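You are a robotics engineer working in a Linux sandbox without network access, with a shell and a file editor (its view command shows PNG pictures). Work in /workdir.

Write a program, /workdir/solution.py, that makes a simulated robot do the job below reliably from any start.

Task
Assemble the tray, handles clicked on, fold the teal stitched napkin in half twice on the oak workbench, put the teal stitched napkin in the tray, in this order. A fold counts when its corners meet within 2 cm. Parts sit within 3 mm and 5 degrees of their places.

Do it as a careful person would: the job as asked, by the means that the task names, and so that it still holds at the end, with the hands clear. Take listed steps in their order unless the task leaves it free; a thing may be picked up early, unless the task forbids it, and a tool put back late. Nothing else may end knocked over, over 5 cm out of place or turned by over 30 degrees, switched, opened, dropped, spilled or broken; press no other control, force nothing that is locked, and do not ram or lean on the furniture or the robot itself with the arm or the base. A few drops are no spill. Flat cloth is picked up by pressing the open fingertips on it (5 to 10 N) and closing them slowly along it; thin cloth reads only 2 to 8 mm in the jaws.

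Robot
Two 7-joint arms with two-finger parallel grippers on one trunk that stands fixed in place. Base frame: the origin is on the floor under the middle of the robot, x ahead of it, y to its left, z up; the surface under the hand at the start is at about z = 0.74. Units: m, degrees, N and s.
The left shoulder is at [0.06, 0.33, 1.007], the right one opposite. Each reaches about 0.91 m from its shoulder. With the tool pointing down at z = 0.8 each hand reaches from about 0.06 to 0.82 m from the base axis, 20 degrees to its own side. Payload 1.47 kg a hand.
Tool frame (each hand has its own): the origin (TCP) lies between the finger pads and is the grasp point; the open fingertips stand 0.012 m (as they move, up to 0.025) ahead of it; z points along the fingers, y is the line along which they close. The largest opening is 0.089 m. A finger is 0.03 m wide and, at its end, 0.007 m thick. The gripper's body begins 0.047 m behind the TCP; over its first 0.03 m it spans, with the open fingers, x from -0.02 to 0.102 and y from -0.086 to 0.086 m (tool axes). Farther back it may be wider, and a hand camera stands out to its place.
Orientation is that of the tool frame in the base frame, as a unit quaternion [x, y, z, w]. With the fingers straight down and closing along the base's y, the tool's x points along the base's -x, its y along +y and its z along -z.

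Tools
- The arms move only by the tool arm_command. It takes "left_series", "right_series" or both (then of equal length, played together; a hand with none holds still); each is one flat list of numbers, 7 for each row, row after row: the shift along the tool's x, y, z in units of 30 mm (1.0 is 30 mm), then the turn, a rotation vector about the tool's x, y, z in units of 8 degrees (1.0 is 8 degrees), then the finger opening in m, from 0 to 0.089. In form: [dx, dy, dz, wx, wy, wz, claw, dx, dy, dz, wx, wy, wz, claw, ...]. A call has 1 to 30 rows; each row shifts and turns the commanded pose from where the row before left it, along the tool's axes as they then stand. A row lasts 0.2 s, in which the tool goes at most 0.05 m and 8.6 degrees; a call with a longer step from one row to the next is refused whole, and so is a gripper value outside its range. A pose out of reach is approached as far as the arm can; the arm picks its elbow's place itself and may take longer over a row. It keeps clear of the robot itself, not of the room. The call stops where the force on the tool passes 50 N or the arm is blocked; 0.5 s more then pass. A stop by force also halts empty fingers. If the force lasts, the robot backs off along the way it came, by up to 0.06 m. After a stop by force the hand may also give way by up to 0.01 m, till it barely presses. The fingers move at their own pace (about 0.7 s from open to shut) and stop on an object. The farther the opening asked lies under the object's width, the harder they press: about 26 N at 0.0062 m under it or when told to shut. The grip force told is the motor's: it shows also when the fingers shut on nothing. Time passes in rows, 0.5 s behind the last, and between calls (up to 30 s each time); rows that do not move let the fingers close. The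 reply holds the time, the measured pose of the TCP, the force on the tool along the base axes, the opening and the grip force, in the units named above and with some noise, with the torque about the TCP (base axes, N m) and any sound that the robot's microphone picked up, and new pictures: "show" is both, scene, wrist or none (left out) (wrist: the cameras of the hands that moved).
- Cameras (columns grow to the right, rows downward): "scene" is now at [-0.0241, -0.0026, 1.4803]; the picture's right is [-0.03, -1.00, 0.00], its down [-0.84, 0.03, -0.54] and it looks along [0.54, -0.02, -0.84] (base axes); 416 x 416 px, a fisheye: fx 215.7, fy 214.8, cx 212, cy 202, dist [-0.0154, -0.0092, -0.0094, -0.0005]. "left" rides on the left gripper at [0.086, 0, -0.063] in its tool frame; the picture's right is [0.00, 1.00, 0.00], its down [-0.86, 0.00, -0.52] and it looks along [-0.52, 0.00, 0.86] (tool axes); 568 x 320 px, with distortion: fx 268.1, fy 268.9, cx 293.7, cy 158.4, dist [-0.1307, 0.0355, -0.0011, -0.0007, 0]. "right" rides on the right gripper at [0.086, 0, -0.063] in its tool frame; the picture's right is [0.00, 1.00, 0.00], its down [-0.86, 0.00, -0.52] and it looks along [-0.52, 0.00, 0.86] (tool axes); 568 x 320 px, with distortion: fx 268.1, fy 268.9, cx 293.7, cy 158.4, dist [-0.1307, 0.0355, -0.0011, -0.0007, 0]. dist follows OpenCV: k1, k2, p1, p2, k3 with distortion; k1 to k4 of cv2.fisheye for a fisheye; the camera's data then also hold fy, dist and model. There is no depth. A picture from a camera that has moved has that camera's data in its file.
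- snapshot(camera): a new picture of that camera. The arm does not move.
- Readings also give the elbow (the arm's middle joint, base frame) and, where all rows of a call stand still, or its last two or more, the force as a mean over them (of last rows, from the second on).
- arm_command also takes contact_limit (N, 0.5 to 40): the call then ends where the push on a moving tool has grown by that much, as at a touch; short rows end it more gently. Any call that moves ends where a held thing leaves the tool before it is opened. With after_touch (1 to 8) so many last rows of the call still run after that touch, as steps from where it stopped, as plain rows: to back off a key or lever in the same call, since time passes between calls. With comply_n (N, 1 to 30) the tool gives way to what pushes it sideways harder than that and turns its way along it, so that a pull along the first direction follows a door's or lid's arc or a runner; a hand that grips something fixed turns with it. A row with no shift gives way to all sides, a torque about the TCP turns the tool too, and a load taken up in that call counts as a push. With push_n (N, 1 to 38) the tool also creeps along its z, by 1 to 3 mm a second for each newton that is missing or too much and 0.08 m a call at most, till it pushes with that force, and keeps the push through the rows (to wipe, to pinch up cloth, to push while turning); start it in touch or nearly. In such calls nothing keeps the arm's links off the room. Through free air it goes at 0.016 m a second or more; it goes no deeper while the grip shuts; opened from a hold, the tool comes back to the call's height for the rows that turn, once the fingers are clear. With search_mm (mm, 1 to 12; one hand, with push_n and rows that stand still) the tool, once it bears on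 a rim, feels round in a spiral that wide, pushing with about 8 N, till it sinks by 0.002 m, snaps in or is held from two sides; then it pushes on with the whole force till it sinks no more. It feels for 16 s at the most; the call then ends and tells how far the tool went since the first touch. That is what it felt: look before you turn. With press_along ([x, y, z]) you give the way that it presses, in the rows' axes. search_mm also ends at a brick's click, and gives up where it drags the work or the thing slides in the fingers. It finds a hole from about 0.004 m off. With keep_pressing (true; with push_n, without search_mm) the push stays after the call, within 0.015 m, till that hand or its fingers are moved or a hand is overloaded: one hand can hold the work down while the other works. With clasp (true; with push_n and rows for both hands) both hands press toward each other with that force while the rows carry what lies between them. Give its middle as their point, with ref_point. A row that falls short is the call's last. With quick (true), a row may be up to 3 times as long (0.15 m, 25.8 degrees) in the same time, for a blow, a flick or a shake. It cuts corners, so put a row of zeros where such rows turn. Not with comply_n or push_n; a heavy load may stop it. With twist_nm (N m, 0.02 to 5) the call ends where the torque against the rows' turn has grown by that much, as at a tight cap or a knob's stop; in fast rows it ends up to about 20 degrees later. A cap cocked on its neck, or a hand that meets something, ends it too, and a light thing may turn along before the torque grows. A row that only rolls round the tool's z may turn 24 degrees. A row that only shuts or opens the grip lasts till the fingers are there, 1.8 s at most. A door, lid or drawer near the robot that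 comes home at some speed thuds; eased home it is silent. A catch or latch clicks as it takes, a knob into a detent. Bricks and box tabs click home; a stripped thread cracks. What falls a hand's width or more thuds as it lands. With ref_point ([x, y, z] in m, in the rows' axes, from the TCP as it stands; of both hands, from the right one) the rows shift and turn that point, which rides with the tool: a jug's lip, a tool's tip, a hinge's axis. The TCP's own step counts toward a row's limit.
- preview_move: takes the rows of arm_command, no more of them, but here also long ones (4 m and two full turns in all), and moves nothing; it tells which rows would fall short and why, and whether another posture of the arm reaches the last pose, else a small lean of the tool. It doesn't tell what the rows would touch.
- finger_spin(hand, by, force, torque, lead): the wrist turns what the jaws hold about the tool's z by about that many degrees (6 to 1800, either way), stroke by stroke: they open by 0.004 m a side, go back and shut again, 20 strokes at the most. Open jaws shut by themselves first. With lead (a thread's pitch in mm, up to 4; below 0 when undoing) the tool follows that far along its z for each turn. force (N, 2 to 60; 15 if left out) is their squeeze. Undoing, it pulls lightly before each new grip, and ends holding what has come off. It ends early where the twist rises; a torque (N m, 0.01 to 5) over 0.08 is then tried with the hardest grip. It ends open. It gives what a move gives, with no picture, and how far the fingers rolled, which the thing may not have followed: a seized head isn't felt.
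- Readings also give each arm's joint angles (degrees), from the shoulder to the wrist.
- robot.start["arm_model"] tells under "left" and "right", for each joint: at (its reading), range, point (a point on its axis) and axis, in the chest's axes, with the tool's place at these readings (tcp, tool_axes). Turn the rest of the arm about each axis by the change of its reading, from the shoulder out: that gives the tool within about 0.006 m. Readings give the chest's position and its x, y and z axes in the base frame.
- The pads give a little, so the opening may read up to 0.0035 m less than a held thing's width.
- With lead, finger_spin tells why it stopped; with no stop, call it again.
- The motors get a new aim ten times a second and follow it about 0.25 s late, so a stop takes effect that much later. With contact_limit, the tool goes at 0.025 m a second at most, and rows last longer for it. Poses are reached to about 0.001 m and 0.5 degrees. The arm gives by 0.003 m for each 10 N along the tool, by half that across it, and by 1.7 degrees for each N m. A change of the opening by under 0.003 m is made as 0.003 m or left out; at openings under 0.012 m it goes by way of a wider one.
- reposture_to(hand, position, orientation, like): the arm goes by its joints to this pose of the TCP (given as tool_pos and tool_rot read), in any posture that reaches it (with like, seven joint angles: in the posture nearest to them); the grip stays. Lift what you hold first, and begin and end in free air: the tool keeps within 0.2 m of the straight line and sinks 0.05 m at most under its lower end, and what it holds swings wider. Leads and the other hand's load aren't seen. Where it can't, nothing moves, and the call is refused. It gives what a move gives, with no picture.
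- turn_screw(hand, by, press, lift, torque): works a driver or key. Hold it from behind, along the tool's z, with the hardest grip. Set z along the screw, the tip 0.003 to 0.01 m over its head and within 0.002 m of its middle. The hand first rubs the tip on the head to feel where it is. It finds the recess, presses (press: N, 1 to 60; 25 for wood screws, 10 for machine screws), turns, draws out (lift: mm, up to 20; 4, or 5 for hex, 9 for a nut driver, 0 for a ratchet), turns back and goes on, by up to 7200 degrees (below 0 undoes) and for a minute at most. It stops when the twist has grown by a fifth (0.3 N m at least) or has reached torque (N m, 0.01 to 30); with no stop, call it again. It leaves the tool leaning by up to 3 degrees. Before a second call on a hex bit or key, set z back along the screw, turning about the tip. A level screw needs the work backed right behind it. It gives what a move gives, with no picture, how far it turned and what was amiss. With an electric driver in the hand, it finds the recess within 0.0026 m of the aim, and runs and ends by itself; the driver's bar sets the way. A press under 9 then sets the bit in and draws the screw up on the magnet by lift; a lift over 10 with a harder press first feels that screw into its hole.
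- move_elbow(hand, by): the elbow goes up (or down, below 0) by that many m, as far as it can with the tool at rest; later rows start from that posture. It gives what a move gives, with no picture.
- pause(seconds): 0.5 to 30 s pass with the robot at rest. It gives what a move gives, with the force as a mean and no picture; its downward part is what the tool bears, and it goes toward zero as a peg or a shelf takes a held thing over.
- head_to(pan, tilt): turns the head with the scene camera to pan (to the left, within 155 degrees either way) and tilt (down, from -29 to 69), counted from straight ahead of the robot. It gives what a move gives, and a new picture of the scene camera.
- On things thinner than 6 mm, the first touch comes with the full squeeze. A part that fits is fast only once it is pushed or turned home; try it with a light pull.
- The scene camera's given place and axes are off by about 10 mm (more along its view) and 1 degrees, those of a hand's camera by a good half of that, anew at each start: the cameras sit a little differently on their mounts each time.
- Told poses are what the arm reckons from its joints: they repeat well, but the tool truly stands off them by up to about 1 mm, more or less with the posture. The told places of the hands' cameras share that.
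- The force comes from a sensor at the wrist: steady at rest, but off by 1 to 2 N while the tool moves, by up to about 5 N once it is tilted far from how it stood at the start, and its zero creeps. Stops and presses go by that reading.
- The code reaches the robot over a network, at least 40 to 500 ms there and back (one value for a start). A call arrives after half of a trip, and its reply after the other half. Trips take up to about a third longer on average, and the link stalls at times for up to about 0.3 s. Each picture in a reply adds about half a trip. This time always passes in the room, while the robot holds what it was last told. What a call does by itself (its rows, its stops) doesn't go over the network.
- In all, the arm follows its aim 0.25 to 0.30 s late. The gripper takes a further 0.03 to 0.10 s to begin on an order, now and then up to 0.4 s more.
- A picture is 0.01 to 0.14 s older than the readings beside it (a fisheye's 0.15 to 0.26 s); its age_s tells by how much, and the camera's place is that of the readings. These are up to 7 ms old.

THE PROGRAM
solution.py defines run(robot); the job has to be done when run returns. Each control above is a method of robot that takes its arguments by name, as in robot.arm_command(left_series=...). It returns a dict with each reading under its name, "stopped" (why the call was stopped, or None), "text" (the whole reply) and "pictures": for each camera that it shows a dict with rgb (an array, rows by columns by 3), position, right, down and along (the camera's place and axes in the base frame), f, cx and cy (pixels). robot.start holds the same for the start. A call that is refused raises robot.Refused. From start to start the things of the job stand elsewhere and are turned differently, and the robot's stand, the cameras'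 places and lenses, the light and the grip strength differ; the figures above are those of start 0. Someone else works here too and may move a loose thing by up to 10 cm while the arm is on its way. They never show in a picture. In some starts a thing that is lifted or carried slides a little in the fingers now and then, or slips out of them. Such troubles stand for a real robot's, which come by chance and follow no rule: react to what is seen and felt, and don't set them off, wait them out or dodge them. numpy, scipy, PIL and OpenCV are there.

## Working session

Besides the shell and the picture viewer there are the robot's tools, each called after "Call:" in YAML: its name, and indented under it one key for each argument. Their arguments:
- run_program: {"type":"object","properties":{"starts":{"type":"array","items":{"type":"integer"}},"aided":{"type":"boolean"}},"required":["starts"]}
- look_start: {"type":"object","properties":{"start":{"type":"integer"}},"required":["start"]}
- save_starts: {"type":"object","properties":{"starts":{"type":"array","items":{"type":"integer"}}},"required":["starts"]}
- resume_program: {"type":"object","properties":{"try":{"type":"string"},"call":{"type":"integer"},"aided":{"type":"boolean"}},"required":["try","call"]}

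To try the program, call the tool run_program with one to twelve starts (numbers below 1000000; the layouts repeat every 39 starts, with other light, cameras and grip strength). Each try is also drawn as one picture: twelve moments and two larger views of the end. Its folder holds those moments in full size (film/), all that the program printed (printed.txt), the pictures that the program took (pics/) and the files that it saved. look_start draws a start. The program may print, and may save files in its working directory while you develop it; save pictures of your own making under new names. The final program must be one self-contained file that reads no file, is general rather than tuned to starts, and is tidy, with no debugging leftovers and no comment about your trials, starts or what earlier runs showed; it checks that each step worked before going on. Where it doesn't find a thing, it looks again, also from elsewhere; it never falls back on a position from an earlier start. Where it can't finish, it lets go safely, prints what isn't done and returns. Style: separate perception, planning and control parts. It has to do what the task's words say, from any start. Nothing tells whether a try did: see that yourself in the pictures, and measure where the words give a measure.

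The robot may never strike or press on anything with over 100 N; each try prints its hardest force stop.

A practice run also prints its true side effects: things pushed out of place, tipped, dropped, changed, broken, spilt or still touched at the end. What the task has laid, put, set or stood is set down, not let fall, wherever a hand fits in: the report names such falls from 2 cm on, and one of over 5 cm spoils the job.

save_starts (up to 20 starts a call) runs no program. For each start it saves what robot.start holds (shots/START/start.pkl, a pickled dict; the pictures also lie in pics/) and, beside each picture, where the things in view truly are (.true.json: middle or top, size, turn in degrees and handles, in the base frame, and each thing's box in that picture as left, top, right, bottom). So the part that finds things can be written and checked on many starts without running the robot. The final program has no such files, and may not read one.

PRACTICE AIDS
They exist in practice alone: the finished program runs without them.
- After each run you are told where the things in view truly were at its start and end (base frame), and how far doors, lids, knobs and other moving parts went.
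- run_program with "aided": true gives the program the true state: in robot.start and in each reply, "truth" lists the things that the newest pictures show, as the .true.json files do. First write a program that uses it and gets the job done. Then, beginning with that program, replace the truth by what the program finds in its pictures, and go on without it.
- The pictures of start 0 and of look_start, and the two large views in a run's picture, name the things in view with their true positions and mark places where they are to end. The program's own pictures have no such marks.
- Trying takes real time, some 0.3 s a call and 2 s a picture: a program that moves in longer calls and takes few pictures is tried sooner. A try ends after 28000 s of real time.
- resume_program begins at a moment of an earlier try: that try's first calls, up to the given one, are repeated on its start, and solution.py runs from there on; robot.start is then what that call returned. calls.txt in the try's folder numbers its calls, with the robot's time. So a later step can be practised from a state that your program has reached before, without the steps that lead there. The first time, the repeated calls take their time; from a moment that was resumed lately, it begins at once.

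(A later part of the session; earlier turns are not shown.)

```bash
cd /workdir && wc -l src/*.py && cat src/60_tray.py
```

```text
   160 src/00_head.py
   118 src/10_kit.py
   226 src/20_camera.py
   403 src/30_find.py
    82 src/35_cloth.py
   275 src/40_plan.py
    63 src/45_cloth_plan.py
   220 src/50_control.py
   545 src/60_tray.py
   290 src/70_napkin.py
    24 src/90_run.py
  2406 total


# ======================================================================================
# The job: keeping track of the kit
# ======================================================================================
class Scout:
    """Finds the kit and its parts with the right hand's camera, and finds them again when they have moved."""

    def __init__(self, place):
        self.place, self.arm = place, place.right
        self.bench = None

    @property
    def kit(self):
        return self.place.kit

    def find_kit(self, attempt):
        self.place.park(self.arm)
        view = self.place.overview(pan=(-5, -25, 15)[attempt % 3])
        pose = spot_kit(view, np.array([0.68, -0.05, 0.0]), 0.3, np.arange(-180.0, 180.0, 4.0))
        if pose is None:
            raise Mishap("the tray kit is not in sight")
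        self.place.kit, self.bench = Kit(pose), free_bench(view, BENCH_LEVEL)
        middle, ahead = pose(Z * Kit.FLOOR), heading(pose.p - self.arm.reach.shoulder)
        views = [self.place.look_at(self.arm, middle, distance, ahead + turned, slant)
                 for distance, turned, slant in ((0.29, -100, -20), (0.2, -20, -10), (0.24, 70, 0))]
        pose, share = calibrate(views, self.kit, (30, 30, 0.25, 5))
        if share < 0.8:
            raise Mishap("the tray's base was not made out")
        self.place.kit = Kit(pose)

    def calibrate_left(self, attempt):
        left = self.place.left
        self.place.park(self.arm)
        middle, ahead = self.kit.pose(Z * Kit.FLOOR), heading(self.kit.pose.p - left.reach.shoulder)
        views = [self.place.look_at(left, middle, distance, ahead + turned + 10 * attempt, slant)
                 for distance, turned, slant in ((0.3, 35, 5), (0.2, -25, -10))]
        self.place.park(left)
        pose, share = calibrate(views, self.kit, (0.3, 0.3, 0.1, 0.1))
        if share < 0.8 or length(pose.p - self.kit.pose.p) > 4 * MM:
            self.find_kit(attempt)
            raise Mishap("the left hand did not make out the tray's base")

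    def track_tray(self, views, radius=7 * MM, by_walls=True):
        """Update the tray's place from these views; tells whether they show it about where it was."""
        pose, share = fit_tray(views, self.kit, [side for side in self.kit.sides if side.fitted and by_walls], radius)
        if share > 0.6:
            self.kit.move_to(pose)
        return share > 0.6

    def locate_tray(self):
        """Find the tray again; walls that no longer show in their places count as loose."""
        for attempt in range(3):
            views = self.place.look_twice(self.arm, self.kit.pose(Z * Kit.FLOOR), 0.26)
            if self.track_tray(views, 0.02) or self.track_tray(views, 0.02, by_walls=False):
                break
            self.place.park(self.arm)
            view = self.place.overview(pan=(-5, -25, 15)[attempt])
            pose = spot_kit(view, self.kit.pose.p, 0.2, self.kit.pose.yaw + np.arange(-60.0, 61.0, 2.0))
            if pose:
                self.kit.move_to(pose)
                self.bench = free_bench(view, BENCH_LEVEL)
        else:
            raise Mishap("the tray is not in sight")
        for side in self.kit.sides:
            if side.fitted and not shows_side(views, side, self.kit):
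                side.fitted = False
                raise Mishap(f"a {side.kind} has left its place")

    def is_in_tray(self, part):
        return np.abs(self.kit.pose.inv()(part.middle)[:2]).max() < 0.1

    def locate(self, part):
        measure, search = ((self.measure_handle, self.search_for_handle) if part.kind == "handle"
                           else (self.measure_side, self.search_for_side))
        if not measure(part):
            believed = self.kit.pose
            self.locate_tray()
            if length(self.kit.pose.p - believed.p) < 5 * MM or not measure(part):
                search(part)

    def measure_side(self, side):
        """Look along the top of a side that stands; tells whether it was found."""
        if side.pose.tilt > 25 or side.pose.p[2] > self.kit.level + 0.035:
            return False
        top = side.pose(Z * 0.034)
        outward = heading(top - self.arm.reach.shoulder)
        facing = min((side.pose.yaw, side.pose.yaw + 180), key=lambda f: abs(wrap(f - outward)))
        views = self.place.look_twice(self.arm, top, 0.21, facing, -5)
        if self.is_in_tray(side) and not self.track_tray(views):
            return False
        pose, share = fit_standing_side(views, side, self.kit)
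        is_found = share > 0.6 and all(length(pose.p - other.pose.p) > 8 * MM for other in self.kit.sides if other is not side)
        if is_found:
            side.pose = pose
        return is_found

    def search_for_side(self, side):
        """Look where the side was last, then where it may have got to."""
        lost_at = at_level(side.middle, self.kit.level)
        places = [lost_at, self.kit.pose([0.0, -0.2, 0.0]), self.kit.pose([0.0, 0.0, 0.0]), lost_at - 0.2 * X,
                  self.kit.pose([-0.2, -0.2, 0.0]), self.kit.pose([0.0, -0.45, 0.0])]
        for target in places:
            for distance in (0.36, 0.27):
                views = self.place.look_twice(self.arm, target, distance, slant=6)
                views.append(self.place.look_at(self.arm, target, distance, slant=-22))
                pose, score = find_side(views, side, self.kit)
                is_stray = length(pose.p - self.kit.pose([0.0, -0.15, 0.0])) > 0.45 and length(pose.p - lost_at) > 0.12
                if score < 0.3 or is_stray or self.kit.is_taken(side, pose):
                    break
                target = pose(side.centre)
            else:
                if score > 0.5:
                    side.pose = pose
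                    if pose.tilt < 10:
                        self.measure_side(side)
                    return
        raise Mishap(f"a {side.kind} is not in sight")

    def measure_handle(self, handle, near=None):
        """Look closely at a handle from two or more sides; tells whether it was found."""
        near = handle.middle if near is None else near
        others = [other.pose for other in self.kit.handles if other is not handle]
        for _ in range(3):
            views = self.place.look_twice(self.arm, near, 0.19)
            if self.is_in_tray(handle):
                self.track_tray(views)
            pose = find_handle(views, near, self.kit, others, handle)
            if pose is None:
                views.append(self.place.look_at(self.arm, near, 0.19, slant=-25))
                pose = find_handle(views, near, self.kit, others, handle)
            if pose is None:
                break
            handle.pose = self.kit.settled(handle, pose)
            if length(handle.middle - near) < 0.017:
                return True
            near = handle.middle
        return False

    def search_for_handle(self, handle):
        lost_at, others = handle.middle, [other for other in self.kit.handles if other is not handle]
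        for shift in ((0, 0), (-0.15, 0.1), (-0.15, -0.2), (0.1, 0.15), (0.1, -0.2)):
            view = self.place.look_at(self.arm, at_level(lost_at + [*shift, 0.0], self.kit.level), 0.36)
            for point in spot_handles(view, self.kit.level + 8 * MM):
                if all(length((point - other.middle)[:2]) > 0.04 for other in others) and self.measure_handle(handle, point):
                    return
        raise Mishap("a handle is not in sight")

    def find_handles(self):
        """Look over the board and round it until both handles are known."""
        for target, distance, turned in (((0, -0.2), 0.36, 0), ((-0.08, -0.36), 0.3, 25), ((0.08, -0.3), 0.3, -25),
                                         ((0, 0), 0.36, 0), ((-0.2, -0.15), 0.36, 0), ((0, -0.55), 0.36, 0)):
            if len(self.kit.handles) == 2:
                return
            view = self.place.look_at(self.arm, self.kit.pose([*target, 0.0]), distance, self.kit.pose.yaw + turned)
            for point in spot_handles(view, self.kit.level + 8 * MM):
                if len(self.kit.handles) < 2 and all(length((point - h.middle)[:2]) > 0.045 for h in self.kit.handles):
                    handle = Part("handle", Pose(point - Z * 17 * MM))
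                    self.kit.handles.append(handle)
                    if not self.measure_handle(handle, point):
                        self.kit.handles.remove(handle)


# ======================================================================================
# The job: the tray
# ======================================================================================
class TrayBuilder:
    """Fits the four sides and the two handles; the right hand does the fitting."""

    ATTEMPTS = 12
    # Where a part rests on the tray just beside its place: along it, inwards and up (mm).
    PERCH = {"plain side": (0, 20, 4), "notched side": (8, 20, 34), "handle": (28, 4, 18)}
    # Where it is tried, one after the other: along it and across it (mm).
    CROSS = [(0, 0), (-1, 0), (1, 0), (0, -1), (0, 1), (-2, 0), (2, 0), (0, -2), (0, 2)]
    TRIALS = {"plain side": np.zeros((2, 2)), "notched side": 1.5 * np.array(CROSS), "handle": 1.2 * np.array(CROSS[:5])}

    def __init__(self, place, scout):
        self.place, self.scout, self.arm, self.helper = place, scout, place.right, place.left

    @property
    def kit(self):
        return self.place.kit

    # ---- the steps --------------------------------------------------------------------
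    def survey(self):
        for arm in (self.helper, self.arm):
            arm.reposture(self.place.parking(arm))
        self.retry(self.scout.find_kit)
        self.retry(self.scout.calibrate_left)
        self.scout.find_handles()

    def fit_sides(self):
        def check_and_fit(_):
            for side in self.kit.sides:
                side.fitted = False
            self.fit_loose_sides()

        self.retry(check_and_fit)

    def fit_handles(self):
        def fit_handle_on_walls(_):
            self.fit_loose_sides()
            self.fit(handle)

        for seat in Kit.SEATS:
            self.scout.find_handles()
            loose = [handle for handle in self.kit.handles if not handle.fitted]
            if not loose:
                raise Failed("a handle was not found")
            handle = min(loose, key=lambda h: h.pose.tilt)
            handle.place = seat
            self.retry(fit_handle_on_walls)

    def inspect(self):
        """Make sure that the walls still stand, with brass on both seats."""
        self.scout.locate_tray()
        view = self.place.look_at(self.arm, self.kit.pose(Z * Kit.FLOOR), 0.28)
        spots = spot_handles(view, self.kit.level + Kit.WALL_TOP + 5 * MM)
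        if not all(side.fitted for side in self.kit.sides):
            raise Failed("a side is not in its place")
        if not all(any(length((spot - self.kit.pose(seat.p))[:2]) < 0.02 for spot in spots) for seat in Kit.SEATS):
            raise Failed("a handle is not in its place")

    def retry(self, step):
        """Try a step until it works, setting down what is held after each mishap."""
        for attempt in range(self.ATTEMPTS):
            try:
                self.come_clear()
                return step(attempt)
            except Mishap as mishap:
                print(f"Mishap: {mishap}.")
                reason = mishap
        raise Failed(reason)

    def come_clear(self):
        """Empty both hands and bring the left one out of the way."""
        if self.helper.load and self.arm.load:
            self.release(self.helper)
        for arm in (self.helper, self.arm):
            if arm.load:
                self.put_aside(arm)
            if arm is self.helper and length(arm.pose.p - self.place.parking(arm).p) > 0.05:
                arm.move(arm.pose.shifted(-0.05 * arm.pose.R[:, 2]))
                self.place.park(arm)

    def let_go(self):
        """Set down what is still held: on the free bench, or else on what is under the hand."""
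        try:
            self.come_clear()
        finally:
            for arm in (self.helper, self.arm):
                if arm.load:
                    arm.feel_towards(arm.pose.raised(self.kit.level - arm.pose.p[2]), 3, 5 * MM)
                    self.release(arm)

    def fit_loose_sides(self):
        for side in self.kit.sides:
            if not side.fitted:
                for handle in self.kit.handles:
                    if not handle.fitted:
                        self.clear_away(handle, side)
                self.fit(side)

    def clear_away(self, handle, side):
        """Take a handle off the base, unless it is hard to get at and not yet in the side's way."""
        def is_on_base():
            return np.abs(self.kit.pose.inv()(handle.pose(handle.outline))[:, :2]).max(1).min() < 0.105

        for _ in range(4):
            if not is_on_base():
                return
            if (keeps_clear(handle.pose(handle.outline), side.boxes(self.kit.pose @ side.place), 0.012)
                    and not plan_loose_grasp(self.arm.reach, handle, self.place.solids(handle))):
                return
            self.scout.locate(handle)
            if is_on_base():
                self.stand_up(handle)
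        raise Mishap("a handle stays on the tray's base")

    def fit(self, part):
        for attempt in range(6):
            self.scout.locate(part)
            if part.clicked or part.kind != "handle" and self.is_home(part):
                self.accept(part)
                return
            if part.kind == "plain side" and self.take_out_notched_side():
                continue
            plan = plan_fitting(self.arm.reach, part, self.kit.pose @ part.place, self.place.solids(part))
            if not plan:
                self.stand_up(part)
            elif self.is_nearly_at(part, plan[1]) and attempt < 3:
                self.reseat(part, *plan)
            else:
                self.insert(part, *plan)
        raise Mishap(f"a {part.kind} did not stay in its place")

    def accept(self, part):
        """Note that the part is in its place; until a notched side locks it, a plain one may be off along its groove."""
        home = self.kit.pose @ part.place
        slip = home.inv()(part.pose.p)[0] if part.kind == "plain side" else 0.0
        part.pose, part.fitted = home @ Pose(slip * X), True
        if part.kind == "notched side":
            for wall in self.kit.sides[:2]:
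                wall.pose = self.kit.pose @ wall.place

    def take_out_notched_side(self):
        """Take away a notched side that is in the way of the plain ones; tells whether there was one."""
        for side in self.kit.sides[:1:-1]:
            if self.scout.is_in_tray(side):
                side.fitted = False
                self.scout.locate(side)
            if self.scout.is_in_tray(side):
                if not self.stand_aside(side):
                    self.stand_up(side)
                return True
        return False

    def is_home(self, side):
        off = (self.kit.pose @ side.place).inv() @ side.pose
        play = (2.6, 3.5, 2) if side.kind == "plain side" else (2.4, 2.4, 2)
        return np.all(np.abs(off.p) / MM < play) and off.tilt < 1.5 and abs(off.R[1, 0]) < 0.07

    @staticmethod
    def is_nearly_at(part, goal):
        """Whether a plain side has its foot in its groove, or a handle rests on its seat."""
        off = goal.inv() @ part.pose
        play = {"plain side": (45, 2.5, 2.5), "notched side": (0, 0, 0), "handle": (2.4, 2.4, 3)}[part.kind]
        return np.all(np.abs(off.p) / MM < play) and abs(off.yaw) < 4

    # ---- handling ---------------------------------------------------------------------
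    def take(self, arm, part, grasp):
        tool = part.pose @ grasp.tool
        arm.opening = grasp.opening
        above = tool.shifted(-0.035 * tool.R[:, 2] if part.pose.tilt > 10 else Z * 0.035)
        self.place.travel(arm, above, rest=1)
        if arm.feel_towards(tool, 6, 5 * MM) and length(arm.pose.p - tool.p) > 4 * MM:
            arm.move(above)
            raise Mishap(f"the fingers met something on the way to a {part.kind}")
        arm.grip(0.0)
        if abs(arm.width - grasp.width) > 3.5 * MM:
            arm.grip(grasp.opening)
            arm.move(above)
            raise Mishap(f"the fingers missed a {part.kind}")
        off = tool.inv() @ arm.pose
        grasp.tool = grasp.tool.nudged(np.r_[off.p * [1, 0, 1], rotation_vector(off.R) * Y])
        arm.take_load(part, grasp)

    def carry(self, arm, pose):
        self.place.travel(arm, pose @ arm.grasp.tool, rest=2)

    def set_down(self, arm, pose):
        """Lower the held part on to what is under the pose and leave it there."""
        self.carry(arm, pose.raised(SAG + 5 * MM))
        arm.feel_towards((pose @ arm.grasp.tool).raised(-8 * MM), 3, 2 * MM)
        self.release(arm)

    def release(self, arm):
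        arm.give_up_load()
        arm.grip(arm.grasp.opening)
        arm.move(arm.pose.raised(0.055))

    def put_aside(self, arm, axes=None):
        """Set the held part down on the free bench, turned as it is or as the axes tell."""
        part = arm.load
        laid = Pose(R=part.pose.R if axes is None else axes)
        laid = laid.shifted(-at_level(laid(part.centre), (laid @ arm.grasp.tool)(arm.outline())[:, 2].min()))
        self.set_down(arm, laid.shifted(plan_spot(self.scout.bench, self.kit, part, [(arm.reach, laid @ arm.grasp.tool)])))

    def stand_up(self, part):
        """Stand a part that lies on the free bench, or at least bring it to where that is easier."""
        plan = plan_loose_grasp(self.arm.reach, part, self.place.solids(part)) if part.misses < 2 else None
        part.misses = part.misses + 1 if plan else 0
        if plan is None:
            self.make_room(part)
            return
        grasp, passable = plan
        self.take(self.arm, part, grasp)
        part.misses = 0
        if not passable:
            top_towards_robot = turn(Z, 180 - heading(part.pose.R[:, 2])) @ part.pose.R
            self.put_aside(self.arm, part.pose.upright().R if part.pose.tilt < 45 else top_towards_robot)
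            return
        held, second = plan_handover(part, grasp)
        needs = [(self.arm.reach, held @ grasp.tool), (self.helper.reach, held @ second.tool)]
        self.carry(self.arm, held.shifted(plan_spot(self.scout.bench, self.kit, part, needs)))
        self.hand_over(part, second)
        self.put_aside(self.helper, turn(Z, held.yaw))
        self.place.park(self.helper)

    def make_room(self, part):
        """Take away a side that stands close to the part, or else push the part into the open."""
        for side in self.kit.sides:
            if side is not part and not side.fitted and not keeps_clear(part.pose(part.outline), side.boxes(), 0.025):
                if self.scout.measure_side(side) and self.stand_aside(side):
                    return
        tool, stroke = plan_push(self.arm.reach, part, self.kit)
        above = tool.shifted(-0.035 * tool.R[:, 2])
        self.arm.grip(0.0)
        self.place.travel(self.arm, above, rest=1)
        if self.arm.feel_towards(tool, 3):
            self.arm.move(self.arm.pose.raised(1.5 * MM))
        self.arm.feel_towards(self.arm.pose.shifted(stroke), 3)
        part.pose = part.pose.shifted(at_level(self.arm.pose.p - tool.p, 0.0))
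        self.arm.move(self.arm.pose.shifted(-3 * MM * unit(stroke)), self.arm.pose.shifted(above.p - tool.p))

    def stand_aside(self, side):
        """Move a side that stands to the free bench; tells whether there was a way to take it."""
        plan = plan_fitting(self.arm.reach, side, side.pose.upright(), self.place.solids(side))
        if plan:
            self.take(self.arm, side, plan[0])
            self.unwedge(side)
            self.put_aside(self.arm, side.pose.upright().R)
        return bool(plan)

    def hand_over(self, part, grasp):
        """Pass the part from the right hand to the left."""
        tool = part.pose @ grasp.tool
        ready = tool.shifted(-0.06 * tool.R[:, 2])
        self.helper.opening = grasp.opening
        self.place.travel(self.helper, ready.shifted([0.0, 0.04, 0.0]))
        self.helper.move(ready, rest=2)
        if part.kind == "handle":
            views = [self.helper.look(), self.arm.look()]
            pose, share, _ = fit_handle([BrassPatch(view, part.middle, self.arm.boxes()) for view in views], part.pose)
            if share > 0.7:
                self.arm.grasp.tool, tool = pose.inv() @ self.arm.pose, pose @ grasp.tool
        self.helper.move(tool.shifted(-0.04 * tool.R[:, 2]))
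        self.helper.feel_towards(tool, 6, 5 * MM)
        self.helper.grip(0.0)
        if abs(self.helper.width - grasp.width) > 3 * MM:
            self.helper.grip(grasp.opening)
            raise Mishap(f"the left hand missed a {part.kind}")
        self.helper.take_load(part, grasp)
        self.arm.give_up_load()
        self.arm.grip(self.arm.grasp.opening)
        self.arm.move(self.arm.pose.shifted(-0.05 * self.arm.pose.R[:, 2]), self.arm.pose.shifted([0.0, -0.16, 0.08]))

    # ---- fitting ----------------------------------------------------------------------
    def insert(self, part, grasp, goal):
        """Take the part and lower it into its place; where it catches, lift it and try just beside."""
        goal, (along, inwards, up) = self.kit.pose.inv() @ goal, np.array(self.PERCH[part.kind]) * MM
        inward, hover, is_notched = -unit(at_level(goal.p, 0.0)), up + 6 * MM, part.kind == "notched side"
        self.take(self.arm, part, grasp)
        if is_notched:
            self.unwedge(part)
        self.sight(goal.shifted(0.02 * inward + Z * (hover + SAG)))
        lengthwise = max((goal.R[:, 0], -goal.R[:, 0]), key=lambda way: way @ self.kit.pose.inv()(self.arm.reach.shoulder))
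        perch, home = self.kit.pose @ goal.shifted(along * lengthwise + inwards * inward + up * Z), self.kit.pose @ goal
        entry = plan_entry(self.kit, home) if is_notched else home
        self.sound(perch)
        for shift in self.TRIALS[part.kind] * MM:
            self.arm.line_up(entry @ Pose([*shift, hover]) @ grasp.tool)
            gap = self.thread(part, home) if is_notched else self.lower(part, home)
            if gap < (4 if part.kind == "handle" else 10) * MM:
                if part.kind == "handle":
                    self.click(part)
                self.release(self.arm)
                return
            self.arm.move(self.arm.pose.raised(hover - gap), step=0.012)
            if is_notched and min(abs(gap - 0.017), abs(gap - 0.034)) > 2.5 * MM:
                self.sound(perch)
        raise Mishap(f"a {part.kind} did not go home")

    def reseat(self, part, grasp, goal):
        """Set a part right without lifting it out."""
        self.take(self.arm, part, grasp)
        if part.kind == "handle":
            self.click(part)
        else:
            self.arm.feel_towards((goal @ grasp.tool).raised(MM), 4, 2 * MM)
            self.arm.press_down(3)
        self.release(self.arm)

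    def unwedge(self, side):
        """Level a held notched side that hangs askew in the slots, as it would draw the plain sides out with it."""
        if self.scout.is_in_tray(side) and 1.5 < side.pose.tilt < 10:
            level = side.pose.upright().raised(Kit.WALL_AT * abs(side.pose.R[2, 0]))
            self.arm.move(level @ self.arm.grasp.tool, step=2 * MM)

    def sight(self, pose):
        """Hold the part at this pose of the tray's frame, and measure the tray from there."""
        for _ in range(2):
            self.carry(self.arm, self.kit.pose @ pose)
            if self.scout.track_tray([self.arm.look()]):
                return
            self.scout.locate_tray()
        self.carry(self.arm, self.kit.pose @ pose)

    def sound(self, perch):
        """Touch the held part down on the perch, to level it and to learn how low it hangs in the fingers."""
        arm, tool = self.arm, perch @ self.arm.grasp.tool
        arm.move(tool.raised(SAG + 6 * MM), rest=1)
        if not arm.feel_towards(tool.raised(-6 * MM), 3):
            raise Mishap("the tray was not felt under the held part")
        arm.grasp.tool = arm.grasp.tool.raised(arm.pose.p[2] - tool.p[2])
        arm.move(arm.pose.raised(7 * MM), step=0.012)

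    def gap(self, home):
        """How far the held part is above its place."""
        return (self.arm.pose @ self.arm.grasp.tool.inv()).p[2] - home.p[2]

    def thread(self, side, home):
        """Lower a notched side through the slots, too gently for it to turn in the fingers, and on into its groove."""
        while self.gap(home) > 0.012:
            if self.arm.feel_towards(self.arm.pose.raised(0.01 - self.gap(home)), 2.5, 0.8 * MM):
                caught_at = self.gap(home)
                self.arm.press_down(3)
                if self.gap(home) > max(caught_at - 1.5 * MM, 0.012):
                    if caught_at > 0.025 or not self.slide_in(home.R[:, 1], (2, -4, 6, -4)):
                        return self.gap(home)
        return self.lower(side, home)

    def lower(self, part, home):
        """Lower the held part as far as it goes; gives how far it stays above its place."""
        along, across, _ = home.R.T
        for _ in range(5):
            self.arm.feel_towards(self.arm.pose.raised(-self.gap(home) - 3 * MM), 5)
            caught_at = self.gap(home)
            self.arm.press_down(8 if caught_at < 9 * MM else 5)
            if not (4 if part.kind == "handle" else 2) * MM < self.gap(home) < 0.025:
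                break
            if self.gap(home) < caught_at - 2 * MM:
                continue
            way = along if caught_at > 0.014 else across
            if not self.slide_in(way if way @ (home.p - part.pose.p) > 0 else -way):
                break
        return self.gap(home)

    def slide_in(self, way, strokes=(2, -4, 6, -8, 4)):
        """Slide the held part to and fro (mm) under a light push; tells whether it sank."""
        level = self.arm.pose.p[2]
        for stroke in strokes:
            self.arm.press_down(3, self.arm.pose.shifted(way * stroke * MM), rest=2)
            if self.arm.pose.p[2] < level - 1.5 * MM:
                return True
        return False

    def click(self, handle):
        """Press ever harder until the handle snaps on, or slides in the fingers."""
        level = self.arm.pose.p[2]
        for force in (17, 21, 25, 29, 34):
            self.arm.press_down(force, rest=3)
            handle.clicked = "snap" in self.place.link.heard
            if handle.clicked or self.arm.pose.p[2] < level - 6 * MM:
                return
```

```bash
cd /workdir && cat src/40_plan.py src/90_run.py; cat dev/build.sh; cat dev/sub.py
```

```text
# ======================================================================================
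# Planning: what an arm can reach, where it looks from, how it grips and which way it goes
# ======================================================================================
class Reach:
    """One arm's kinematics."""

    WRIST_BACK, WRIST_OFFSET, STRETCH = 0.247, 0.076, 0.6485

    def __init__(self, readings, hand):
        model = readings["arm_model"][hand]
        chest = Pose(readings["chest position"], np.array(readings["chest axes"]).T)
        self.points, self.axes = chest(model["point"]), unit(model["axis"]) @ chest.R.T
        self.shoulder, self.zero_angles = self.points[0], np.radians(model["at"])
        self.zero_tool = chest @ Pose(model["tcp"], np.array(model["tool_axes"]).T)
        self.limits = np.array(model["range"], float)

    def to_wrist(self, pose):
        return pose.p - self.WRIST_BACK * pose.R[:, 2] - self.shoulder

    def spare(self, pose):
        """How much farther the arm could stretch at this pose of the tool."""
        v = self.to_wrist(pose)
        along = v @ pose.R[:, 2]
        return self.STRETCH - np.hypot(along, np.sqrt(max(v @ v - along ** 2, 0.0)) - self.WRIST_OFFSET)

    def roll(self, pose):
        """The tool's turn away from facing straight out from the shoulder."""
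        return wrap(self._split(pose.R)[0] - heading(self.to_wrist(pose)))

    @staticmethod
    def _split(R):
        """Axes as (facing, lean): the upright tool's heading and the turn that leans it."""
        axis = np.array([R[1, 2], -R[0, 2], 0.0])
        lean = unit(axis) * np.arctan2(length(axis), -R[2, 2])
        return heading(rotation(lean).T @ R[:, 0]), lean

    def _forward(self, angles):
        frame, points, axes = Pose(), [], []
        for point, axis, angle in zip(self.points, self.axes, angles - self.zero_angles):
            points.append(frame(point))
            axes.append(frame.R @ axis)
            R = rotation(axis * angle)
            frame = frame @ Pose(point - R @ point, R)
        return frame @ self.zero_tool, np.array(points), np.array(axes)

    def angles(self, goal):
        """Joint angles for the pose with the elbow straight up, whatever the joints' limits."""
        angles = np.radians([heading(self.to_wrist(goal)), 20.0, 0.0, 110.0, 0.0, 50.0, -self.roll(goal)])
        for _ in range(40):
            tool, points, axes = self._forward(angles)
            error = np.r_[goal.p - tool.p, 0.3 * rotation_vector(goal.R @ tool.R.T)]
            if length(error) < 2 * MM:
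                break
            jacobian = np.r_[np.cross(axes, tool.p - points).T, 0.3 * axes.T] * [1, 1, 0, 1, 1, 1, 1]
            step = jacobian.T @ np.linalg.solve(jacobian @ jacobian.T + 1e-4 * np.eye(6), error)
            angles = angles + step * min(1.0, 0.3 / max(np.abs(step).max(), 1e-9))
        return np.degrees(angles)

    def nearly_allows(self, pose):
        return self.spare(pose) > 3 * MM and abs(self.roll(pose)) < 150

    def allows(self, pose):
        if not self.nearly_allows(pose):
            return False
        angles = self.angles(pose)
        return bool(np.all((angles > self.limits[:, 0] + 1) & (angles < self.limits[:, 1] - 1)) and abs(angles[6]) < 155)

    def between(self, a, b, step, count=1):
        """Poses from a (left out) to b; the wrist goes the way round that keeps it in range."""
        (facing, lean_a), (facing_b, lean_b) = self._split(a.R), self._split(b.R)
        swing = self.roll(b) - self.roll(a)
        swing += wrap(facing_b - facing - swing)
        angle = abs(swing) + np.degrees(length(lean_b - lean_a))
        count = int(max(count, np.ceil(length(b.p - a.p) / step), np.ceil(angle / 8.0)))
        return [Pose(a.p + t * (b.p - a.p), rotation(lean_a + t * (lean_b - lean_a)) @ tool_axes(facing + t * swing))
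                for t in np.arange(1, count + 1) / count]

    def leaned_in(self, pose, about, spare=0.012):
        """The pose, leaned about a point towards the shoulder as far as the reach needs."""
        axis = np.cross(Z, at_level(self.shoulder - about, 0.0))
        for degrees in range(0, 60, 4):
            leaned = pose.turned(axis, degrees, about)
            if self.spare(leaned) > spare:
                break
        return leaned


def plan_view(reach, outline, solids, target, distance, facing, slant=0.0, aside=0.0):
    """A pose from which the hand camera looks at the target; `slant` tips its view towards `facing`."""
    sight, axes = unit(CAMERA_SEAT.R[:, 2] + 0.12 * X), tool_axes(facing, slant + 25.0)
    for farther in np.arange(0.0, 0.2, 0.015):
        pose = Pose(target - axes @ (CAMERA_SEAT.p + sight * (distance + farther) + aside * Y), axes)
        pose = reach.leaned_in(pose, target)
        if keeps_clear(pose(outline), solids, 0.02):
            break
    return pose


def plan_route(reach, start, goal, outline, solids, margin=8 * MM):
    """Waypoints to the goal: straight if that is clear, else over what is in the way, as low as may be."""
    def clear(a, b):
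        return all(keeps_clear(pose(outline), solids, margin) for pose in [a] + reach.between(a, b, 0.015))

    if clear(start, goal):
        return [goal]
    for rise in np.arange(0.0, 0.16, 0.012):
        level = max(start.p[2], goal.p[2]) + rise
        up, over = (Pose(at_level(pose.p, level), pose.R) for pose in (start, goal))
        if clear(up, over):
            break
    return [up, over, goal]


class Grasp:
    """How a part is gripped: the tool's pose in its frame, the width between the jaws, and their opening before."""

    def __init__(self, tip, axes, width, opening):
        self.tool = Pose(tip - axes[:, 2] * fingertip_depth(width), axes)
        self.width, self.opening = width, opening

    def has_room(self, pose, solids, spare=0.0):
        """Whether the gripper, open and shut, clears the solids with the part at this pose, with more to spare beside it."""
        tool = (pose @ self.tool).raised(spare)
        return all(keeps_clear(tool(gripper_outline(opening)), solids, MM + spare) for opening in (self.width, self.opening))

    def covers(self, points):
        """The share of these points of the part that lie between the pads."""
        local = self.tool.inv()(points)
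        return np.mean((np.abs(local[:, 0]) < 14.5 * MM) & (local[:, 2] < fingertip_depth(self.width) - 0.7 * MM))


def top_grasp(part, offset, facing=0.0, lean=0.0, low=None):
    """A grip across the part's thickness from over its top; `low` is the height of the fingertips on it."""
    low = low or (2.5 * MM if part.kind == "handle" else 12 * MM)
    tip = [offset, 0.0, low + 0.015 * abs(np.sin(np.radians(lean)))]
    return Grasp(tip, tool_axes(facing, lean), part.thickness, part.thickness + 0.02)


def plan_fitting(reach, part, place, solids):
    """A grasp with which the part can be taken as it stands and put in its place, and the pose to put it at."""
    if part.pose.tilt > (25 if part.kind == "handle" else 50):
        return None
    is_side = part.kind != "handle"
    offsets = (0.0, -0.02, 0.02, -0.04, 0.04, -0.06, 0.06) if is_side else (0.0,)
    lows = (12 * MM, 21 * MM) if is_side else (2.5 * MM, 7 * MM)
    options = []
    for offset, facing, lean, low in itertools.product(offsets, (0, 180), range(-16, 49, 8), lows):
        grasp = top_grasp(part, offset, facing, lean, low)
        pick = part.pose @ grasp.tool
        if not (reach.nearly_allows(pick) and reach.nearly_allows(pick.raised(0.05))):
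            continue
        for goal, tilt in itertools.product((place, place.reversed()), (0, -3, 3, -5, 5) if part.kind == "plain side" else (0,)):
            goal = goal.turned(goal.R[:, 0], tilt)
            put = goal @ grasp.tool
            if reach.nearly_allows(put) and reach.nearly_allows(put.raised(0.06)):
                stretch = max(0.02 - min(reach.spare(pick), reach.spare(put)), 0.0)
                cost = (abs(offset) / 0.02 + abs(lean) / 16 + abs(tilt) / 2 + 3 * (low > lows[0]) + stretch / 0.008
                        + (reach.roll(pick) / 90) ** 2 + (reach.roll(put) / 90) ** 2)
                options.append((cost, grasp, goal))
    for _, grasp, goal in sorted(options, key=lambda option: option[0])[:150]:
        if all(grasp.has_room(pose, solids) and reach.allows(pose @ grasp.tool) for pose in (part.pose, goal)):
            return grasp, goal
    return None


def plan_entry(kit, goal):
    """A notched side's pose over its place, shifted and turned to meet the slots of the plain sides as they stand."""
    slots = [min(wall.pose([[-Kit.WALL_AT, 0, 0], [Kit.WALL_AT, 0, 0]]), key=lambda slot: length(slot - goal.p))
             for wall in kit.sides[:2]]
    rear, front = sorted(slots, key=lambda slot: slot @ goal.R[:, 0])
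    return Pose(at_level((rear + front) / 2, goal.p[2]), turn(Z, heading(front - rear)))


def holds(part):
    """Pairs of faces by which a part can be gripped: their middle, half extent, direction and distance (mm)."""
    if part.kind == "handle":
        return [(7 * Z, (0, 4.5, 6.5), X, 44), (17.7 * Z, (9, 0.3, 0), Z, 35.5), (7 * Z, (9, 0, 6), Y, 10)]
    return ([(17 * Z + x * X, (9, 2.5, 0), Z, 34) for x in (0, -72, 72)]
            + [(z * Z + x * X, (9, 0, 7), Y, 6) for x in (0, -45, 45) for z in (8, 26)])


def can_be_passed_on(part, closing, axes, centre):
    """Whether a grip leaves the other hand room to take the part from over its top."""
    if part.kind == "handle":
        return closing is X and axes[2, 0] < 0 and -0.12 < axes[2, 2] < 0.45
    return closing is Z and abs(axes[0, 2]) < 0.3 and centre @ axes[:, 0] > -1


def plan_loose_grasp(reach, part, solids):
    """The best grasp on a part that lies anyhow and whether it can be handed over from it, or None."""
    down, options = -part.pose.R[2], []
    grid = np.array(list(itertools.product((-1, -0.33, 0.33, 1), repeat=3)))
    for (centre, extent, closing, width), spin, skew, way in itertools.product(
            holds(part), (0, -12, 12, -25, 25, -38, 38), (0, -6, 6, -12, 12, -17, 17), (-1, 1)):
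        approach = turn(closing, spin) @ unit(down - (down @ closing) * closing)
        axes = np.c_[np.cross(way * closing, approach), way * closing, approach] @ turn(X, skew)
        slope = abs(axes[:, 1] @ down)
        if abs(closing @ down) > 0.7 or abs(skew) > 6 and (part.kind == "handle" or slope > abs(closing @ down)):
            continue
        tool = part.pose @ Grasp(centre * MM, axes, width * MM, None).tool
        if not (reach.allows(tool) and reach.spare(tool.raised(0.04)) > 8 * MM):
            continue
        passable = can_be_passed_on(part, closing, axes, centre)
        faces = [(centre + side * closing * width / 2 + grid * extent) * MM for side in (-1, 1)]
        for depth, aside, slack in itertools.product(np.arange(-3.0, 8.0, 0.9), (0, -5, 5, -10, 10, -15, 15), (20, 9)):
            grasp = Grasp((centre + axes @ [aside, 0.0, depth]) * MM, axes, width * MM, (width + slack) * MM)
            covered = min(grasp.covers(face) for face in faces)
            cost = (abs(spin) / 15 + abs(aside) / 8 + (20 - slack) / 8 + 5 * (1 - covered) + 3 * slope + abs(centre[0]) / 50
                    + (abs(skew) / 5 + depth / 10 if part.kind == "handle" else abs(skew) / 12 - depth / 6)
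                    + 5 * (not passable) + 10 * (covered < 0.3))
            if covered > 0.2:
                options += [(cost, grasp, passable, 1.5 * MM), (cost + 2, grasp, passable, 0.0)][:1 if part.misses else 2]
    for _, grasp, passable, spare in sorted(options, key=lambda option: option[0]):
        if grasp.has_room(part.pose, solids) and grasp.has_room(part.pose, solids, spare):
            return grasp, passable
    return None


def plan_push(reach, part, kit):
    """Where the shut fingertips go down beside a part that can't be gripped, and the stroke that gives it more room."""
    points, solids, fingers = part.pose(part.outline), kit.solids(part), gripper_outline(0.0)
    middle, lowered = at_level(points.mean(0), max(points[:, 2].min(), kit.floor_under(points).min())), points - 1.5 * MM * Z
    hurdles = kit.uprights(part) + [floor for floor in kit.floors() if floor.high[2] > middle[2] + 3 * MM
                                    and floor.distance(at_level(middle, floor.high[2])) > 0.005]

    def room(shift):
        return min(box.distance(points + shift).min() for box in hurdles)

    def worth(shift):
        far = length((middle + shift - reach.shoulder)[:2])
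        return min(room(shift), 0.018) - 0.3 * max(far - 0.66, 3 * (far - 0.7), 0.33 - far, 0.0) - 0.1 * length(shift)

    shifts = [direction(way) * distance for way in range(0, 360, 20) for distance in (0.012, 0.024, 0.04, 0.07)]
    shifts = [shift for shift in shifts
              if all(room(shift * t) > min(room(0.0) - MM, 2 * MM) for t in np.linspace(0.1, 1.0, 10))]
    for shift, turned, rise in itertools.product(sorted(shifts, key=worth, reverse=True), (0, -90, 90, -45, 45), (2, 8, 14)):
        way, facing = unit(shift), heading(shift) + turned
        facing += 180 * (abs(wrap(facing - heading(middle - reach.shoulder))) > 90)
        tool = reach.leaned_in(Pose(middle + Z * fingertip_depth(0.0), tool_axes(facing)), middle, 0.035)
        tool = tool.raised(middle[2] + rise * MM - tool(fingers)[:, 2].min())
        if keeps_clear(lowered, finger_boxes(tool, 0.0), 0.0):
            continue
        stroke = shift + MM * way
        while not keeps_clear(points, finger_boxes(tool, 0.0), 3 * MM):
            stroke = stroke + 2 * MM * way * keeps_clear(lowered, finger_boxes(tool, 0.0), 0.0)
            tool = tool.shifted(-2 * MM * way)
        if all(keeps_clear(pose(fingers), solids, MM) and reach.allows(pose)
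               for pose in (tool.shifted(stroke * t) for t in np.linspace(0.0, 1.0, 6))):
            return tool, stroke
    raise Mishap(f"there is no room to get at a {part.kind}")


def plan_handover(part, grasp):
    """How the right hand holds the part out over a spot of the bench, and the left hand's grasp on it there."""
    held = Pose(Z * 0.06, turn(X, -0.55 * angle_between(-grasp.tool.R[:, 2], Z)))
    held = max((held, held.reversed()), key=lambda pose: (pose @ grasp.tool).p[2] - pose(part.centre)[2])
    if part.kind == "handle":
        return held, top_grasp(part, 0.0, 0 if held.R[0, 0] > 0 else 180, low=4 * MM)
    away = -np.sign(grasp.tool.R[0, 0])
    offset = grasp.tool(Z * 0.024)[0] + away * 0.07
    return held, top_grasp(part, offset, 0 if away > 0 else 180, low=14 * MM)


def plan_spot(bench, kit, part, needs):
    """A free place in the middle of the bench; `needs` pairs arms' reaches with tool poses counted from that place."""
    points, room = bench
    needed = 0.07 if part.kind == "handle" else 0.125
    for other in kit.parts:
        if other is not part:
            room = np.minimum(room, length((points - other.middle)[:, :2]) - (0.02 if other.kind == "handle" else 0.1))
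    cost = length((points[:, :2] - [0.42, -0.06]) * [1.5, 1.0]) + 10 * np.maximum(needed - room, 0.0)
    spots = [at_level(points[k], kit.level) for k in np.argsort(cost)[:1500:5]]
    return next((spot for spot in spots if all(reach.allows(tool.shifted(spot)) for reach, tool in needs)), spots[0])


# ======================================================================================
# The job as a whole
# ======================================================================================
def run(robot):
    place = Workplace(robot)
    scout = Scout(place)
    tray, napkin = TrayBuilder(place, scout), NapkinFolder(place, scout)
    steps = [("looking over the bench", tray.survey), ("fitting the tray's sides", tray.fit_sides),
             ("clicking the handles on", tray.fit_handles), ("folding the napkin twice", napkin.fold),
             ("putting the napkin in the tray", napkin.put_in_tray), ("checking the tray", tray.inspect)]
    try:
        while steps:
            steps[0][1]()
            steps.pop(0)
        print("Done: the tray is assembled and the folded napkin lies in it.")
    except (Failed, Mishap) as reason:
        print(f"Stopped: {reason}. Not done: {', '.join(name for name, _ in steps)}.")
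    for wind_down in (napkin.let_go, tray.let_go, lambda: place.park(place.right)):
        try:
            wind_down()
        except Mishap as mishap:
            print(f"While letting go: {mishap}.")
#!/bin/bash
# usage: build.sh            final build
#        build.sh dev [x.py] build with logging (and an experiment)
cd /workdir
if [ -z "$1" ]; then cat src/*.py > solution.py; else shift; cat src/*.py dev/devtools.py "$@" > solution.py; fi
cat src/*.py > dev/sol.py
python3 -m py_compile solution.py
def sub(f,a,b,n=1):
    f='/workdir/'+f; s=open(f).read(); assert s.count(a)>=1,(f,a[:60]); open(f,'w').write(s.replace(a,b) if n==0 else s.replace(a,b,n))
def between(f,a,b,new):
    f='/workdir/'+f; s=open(f).read(); i=s.index(a); j=s.index(b,i) if b else len(s); open(f,'w').write(s[:i]+new+s[j:])
```

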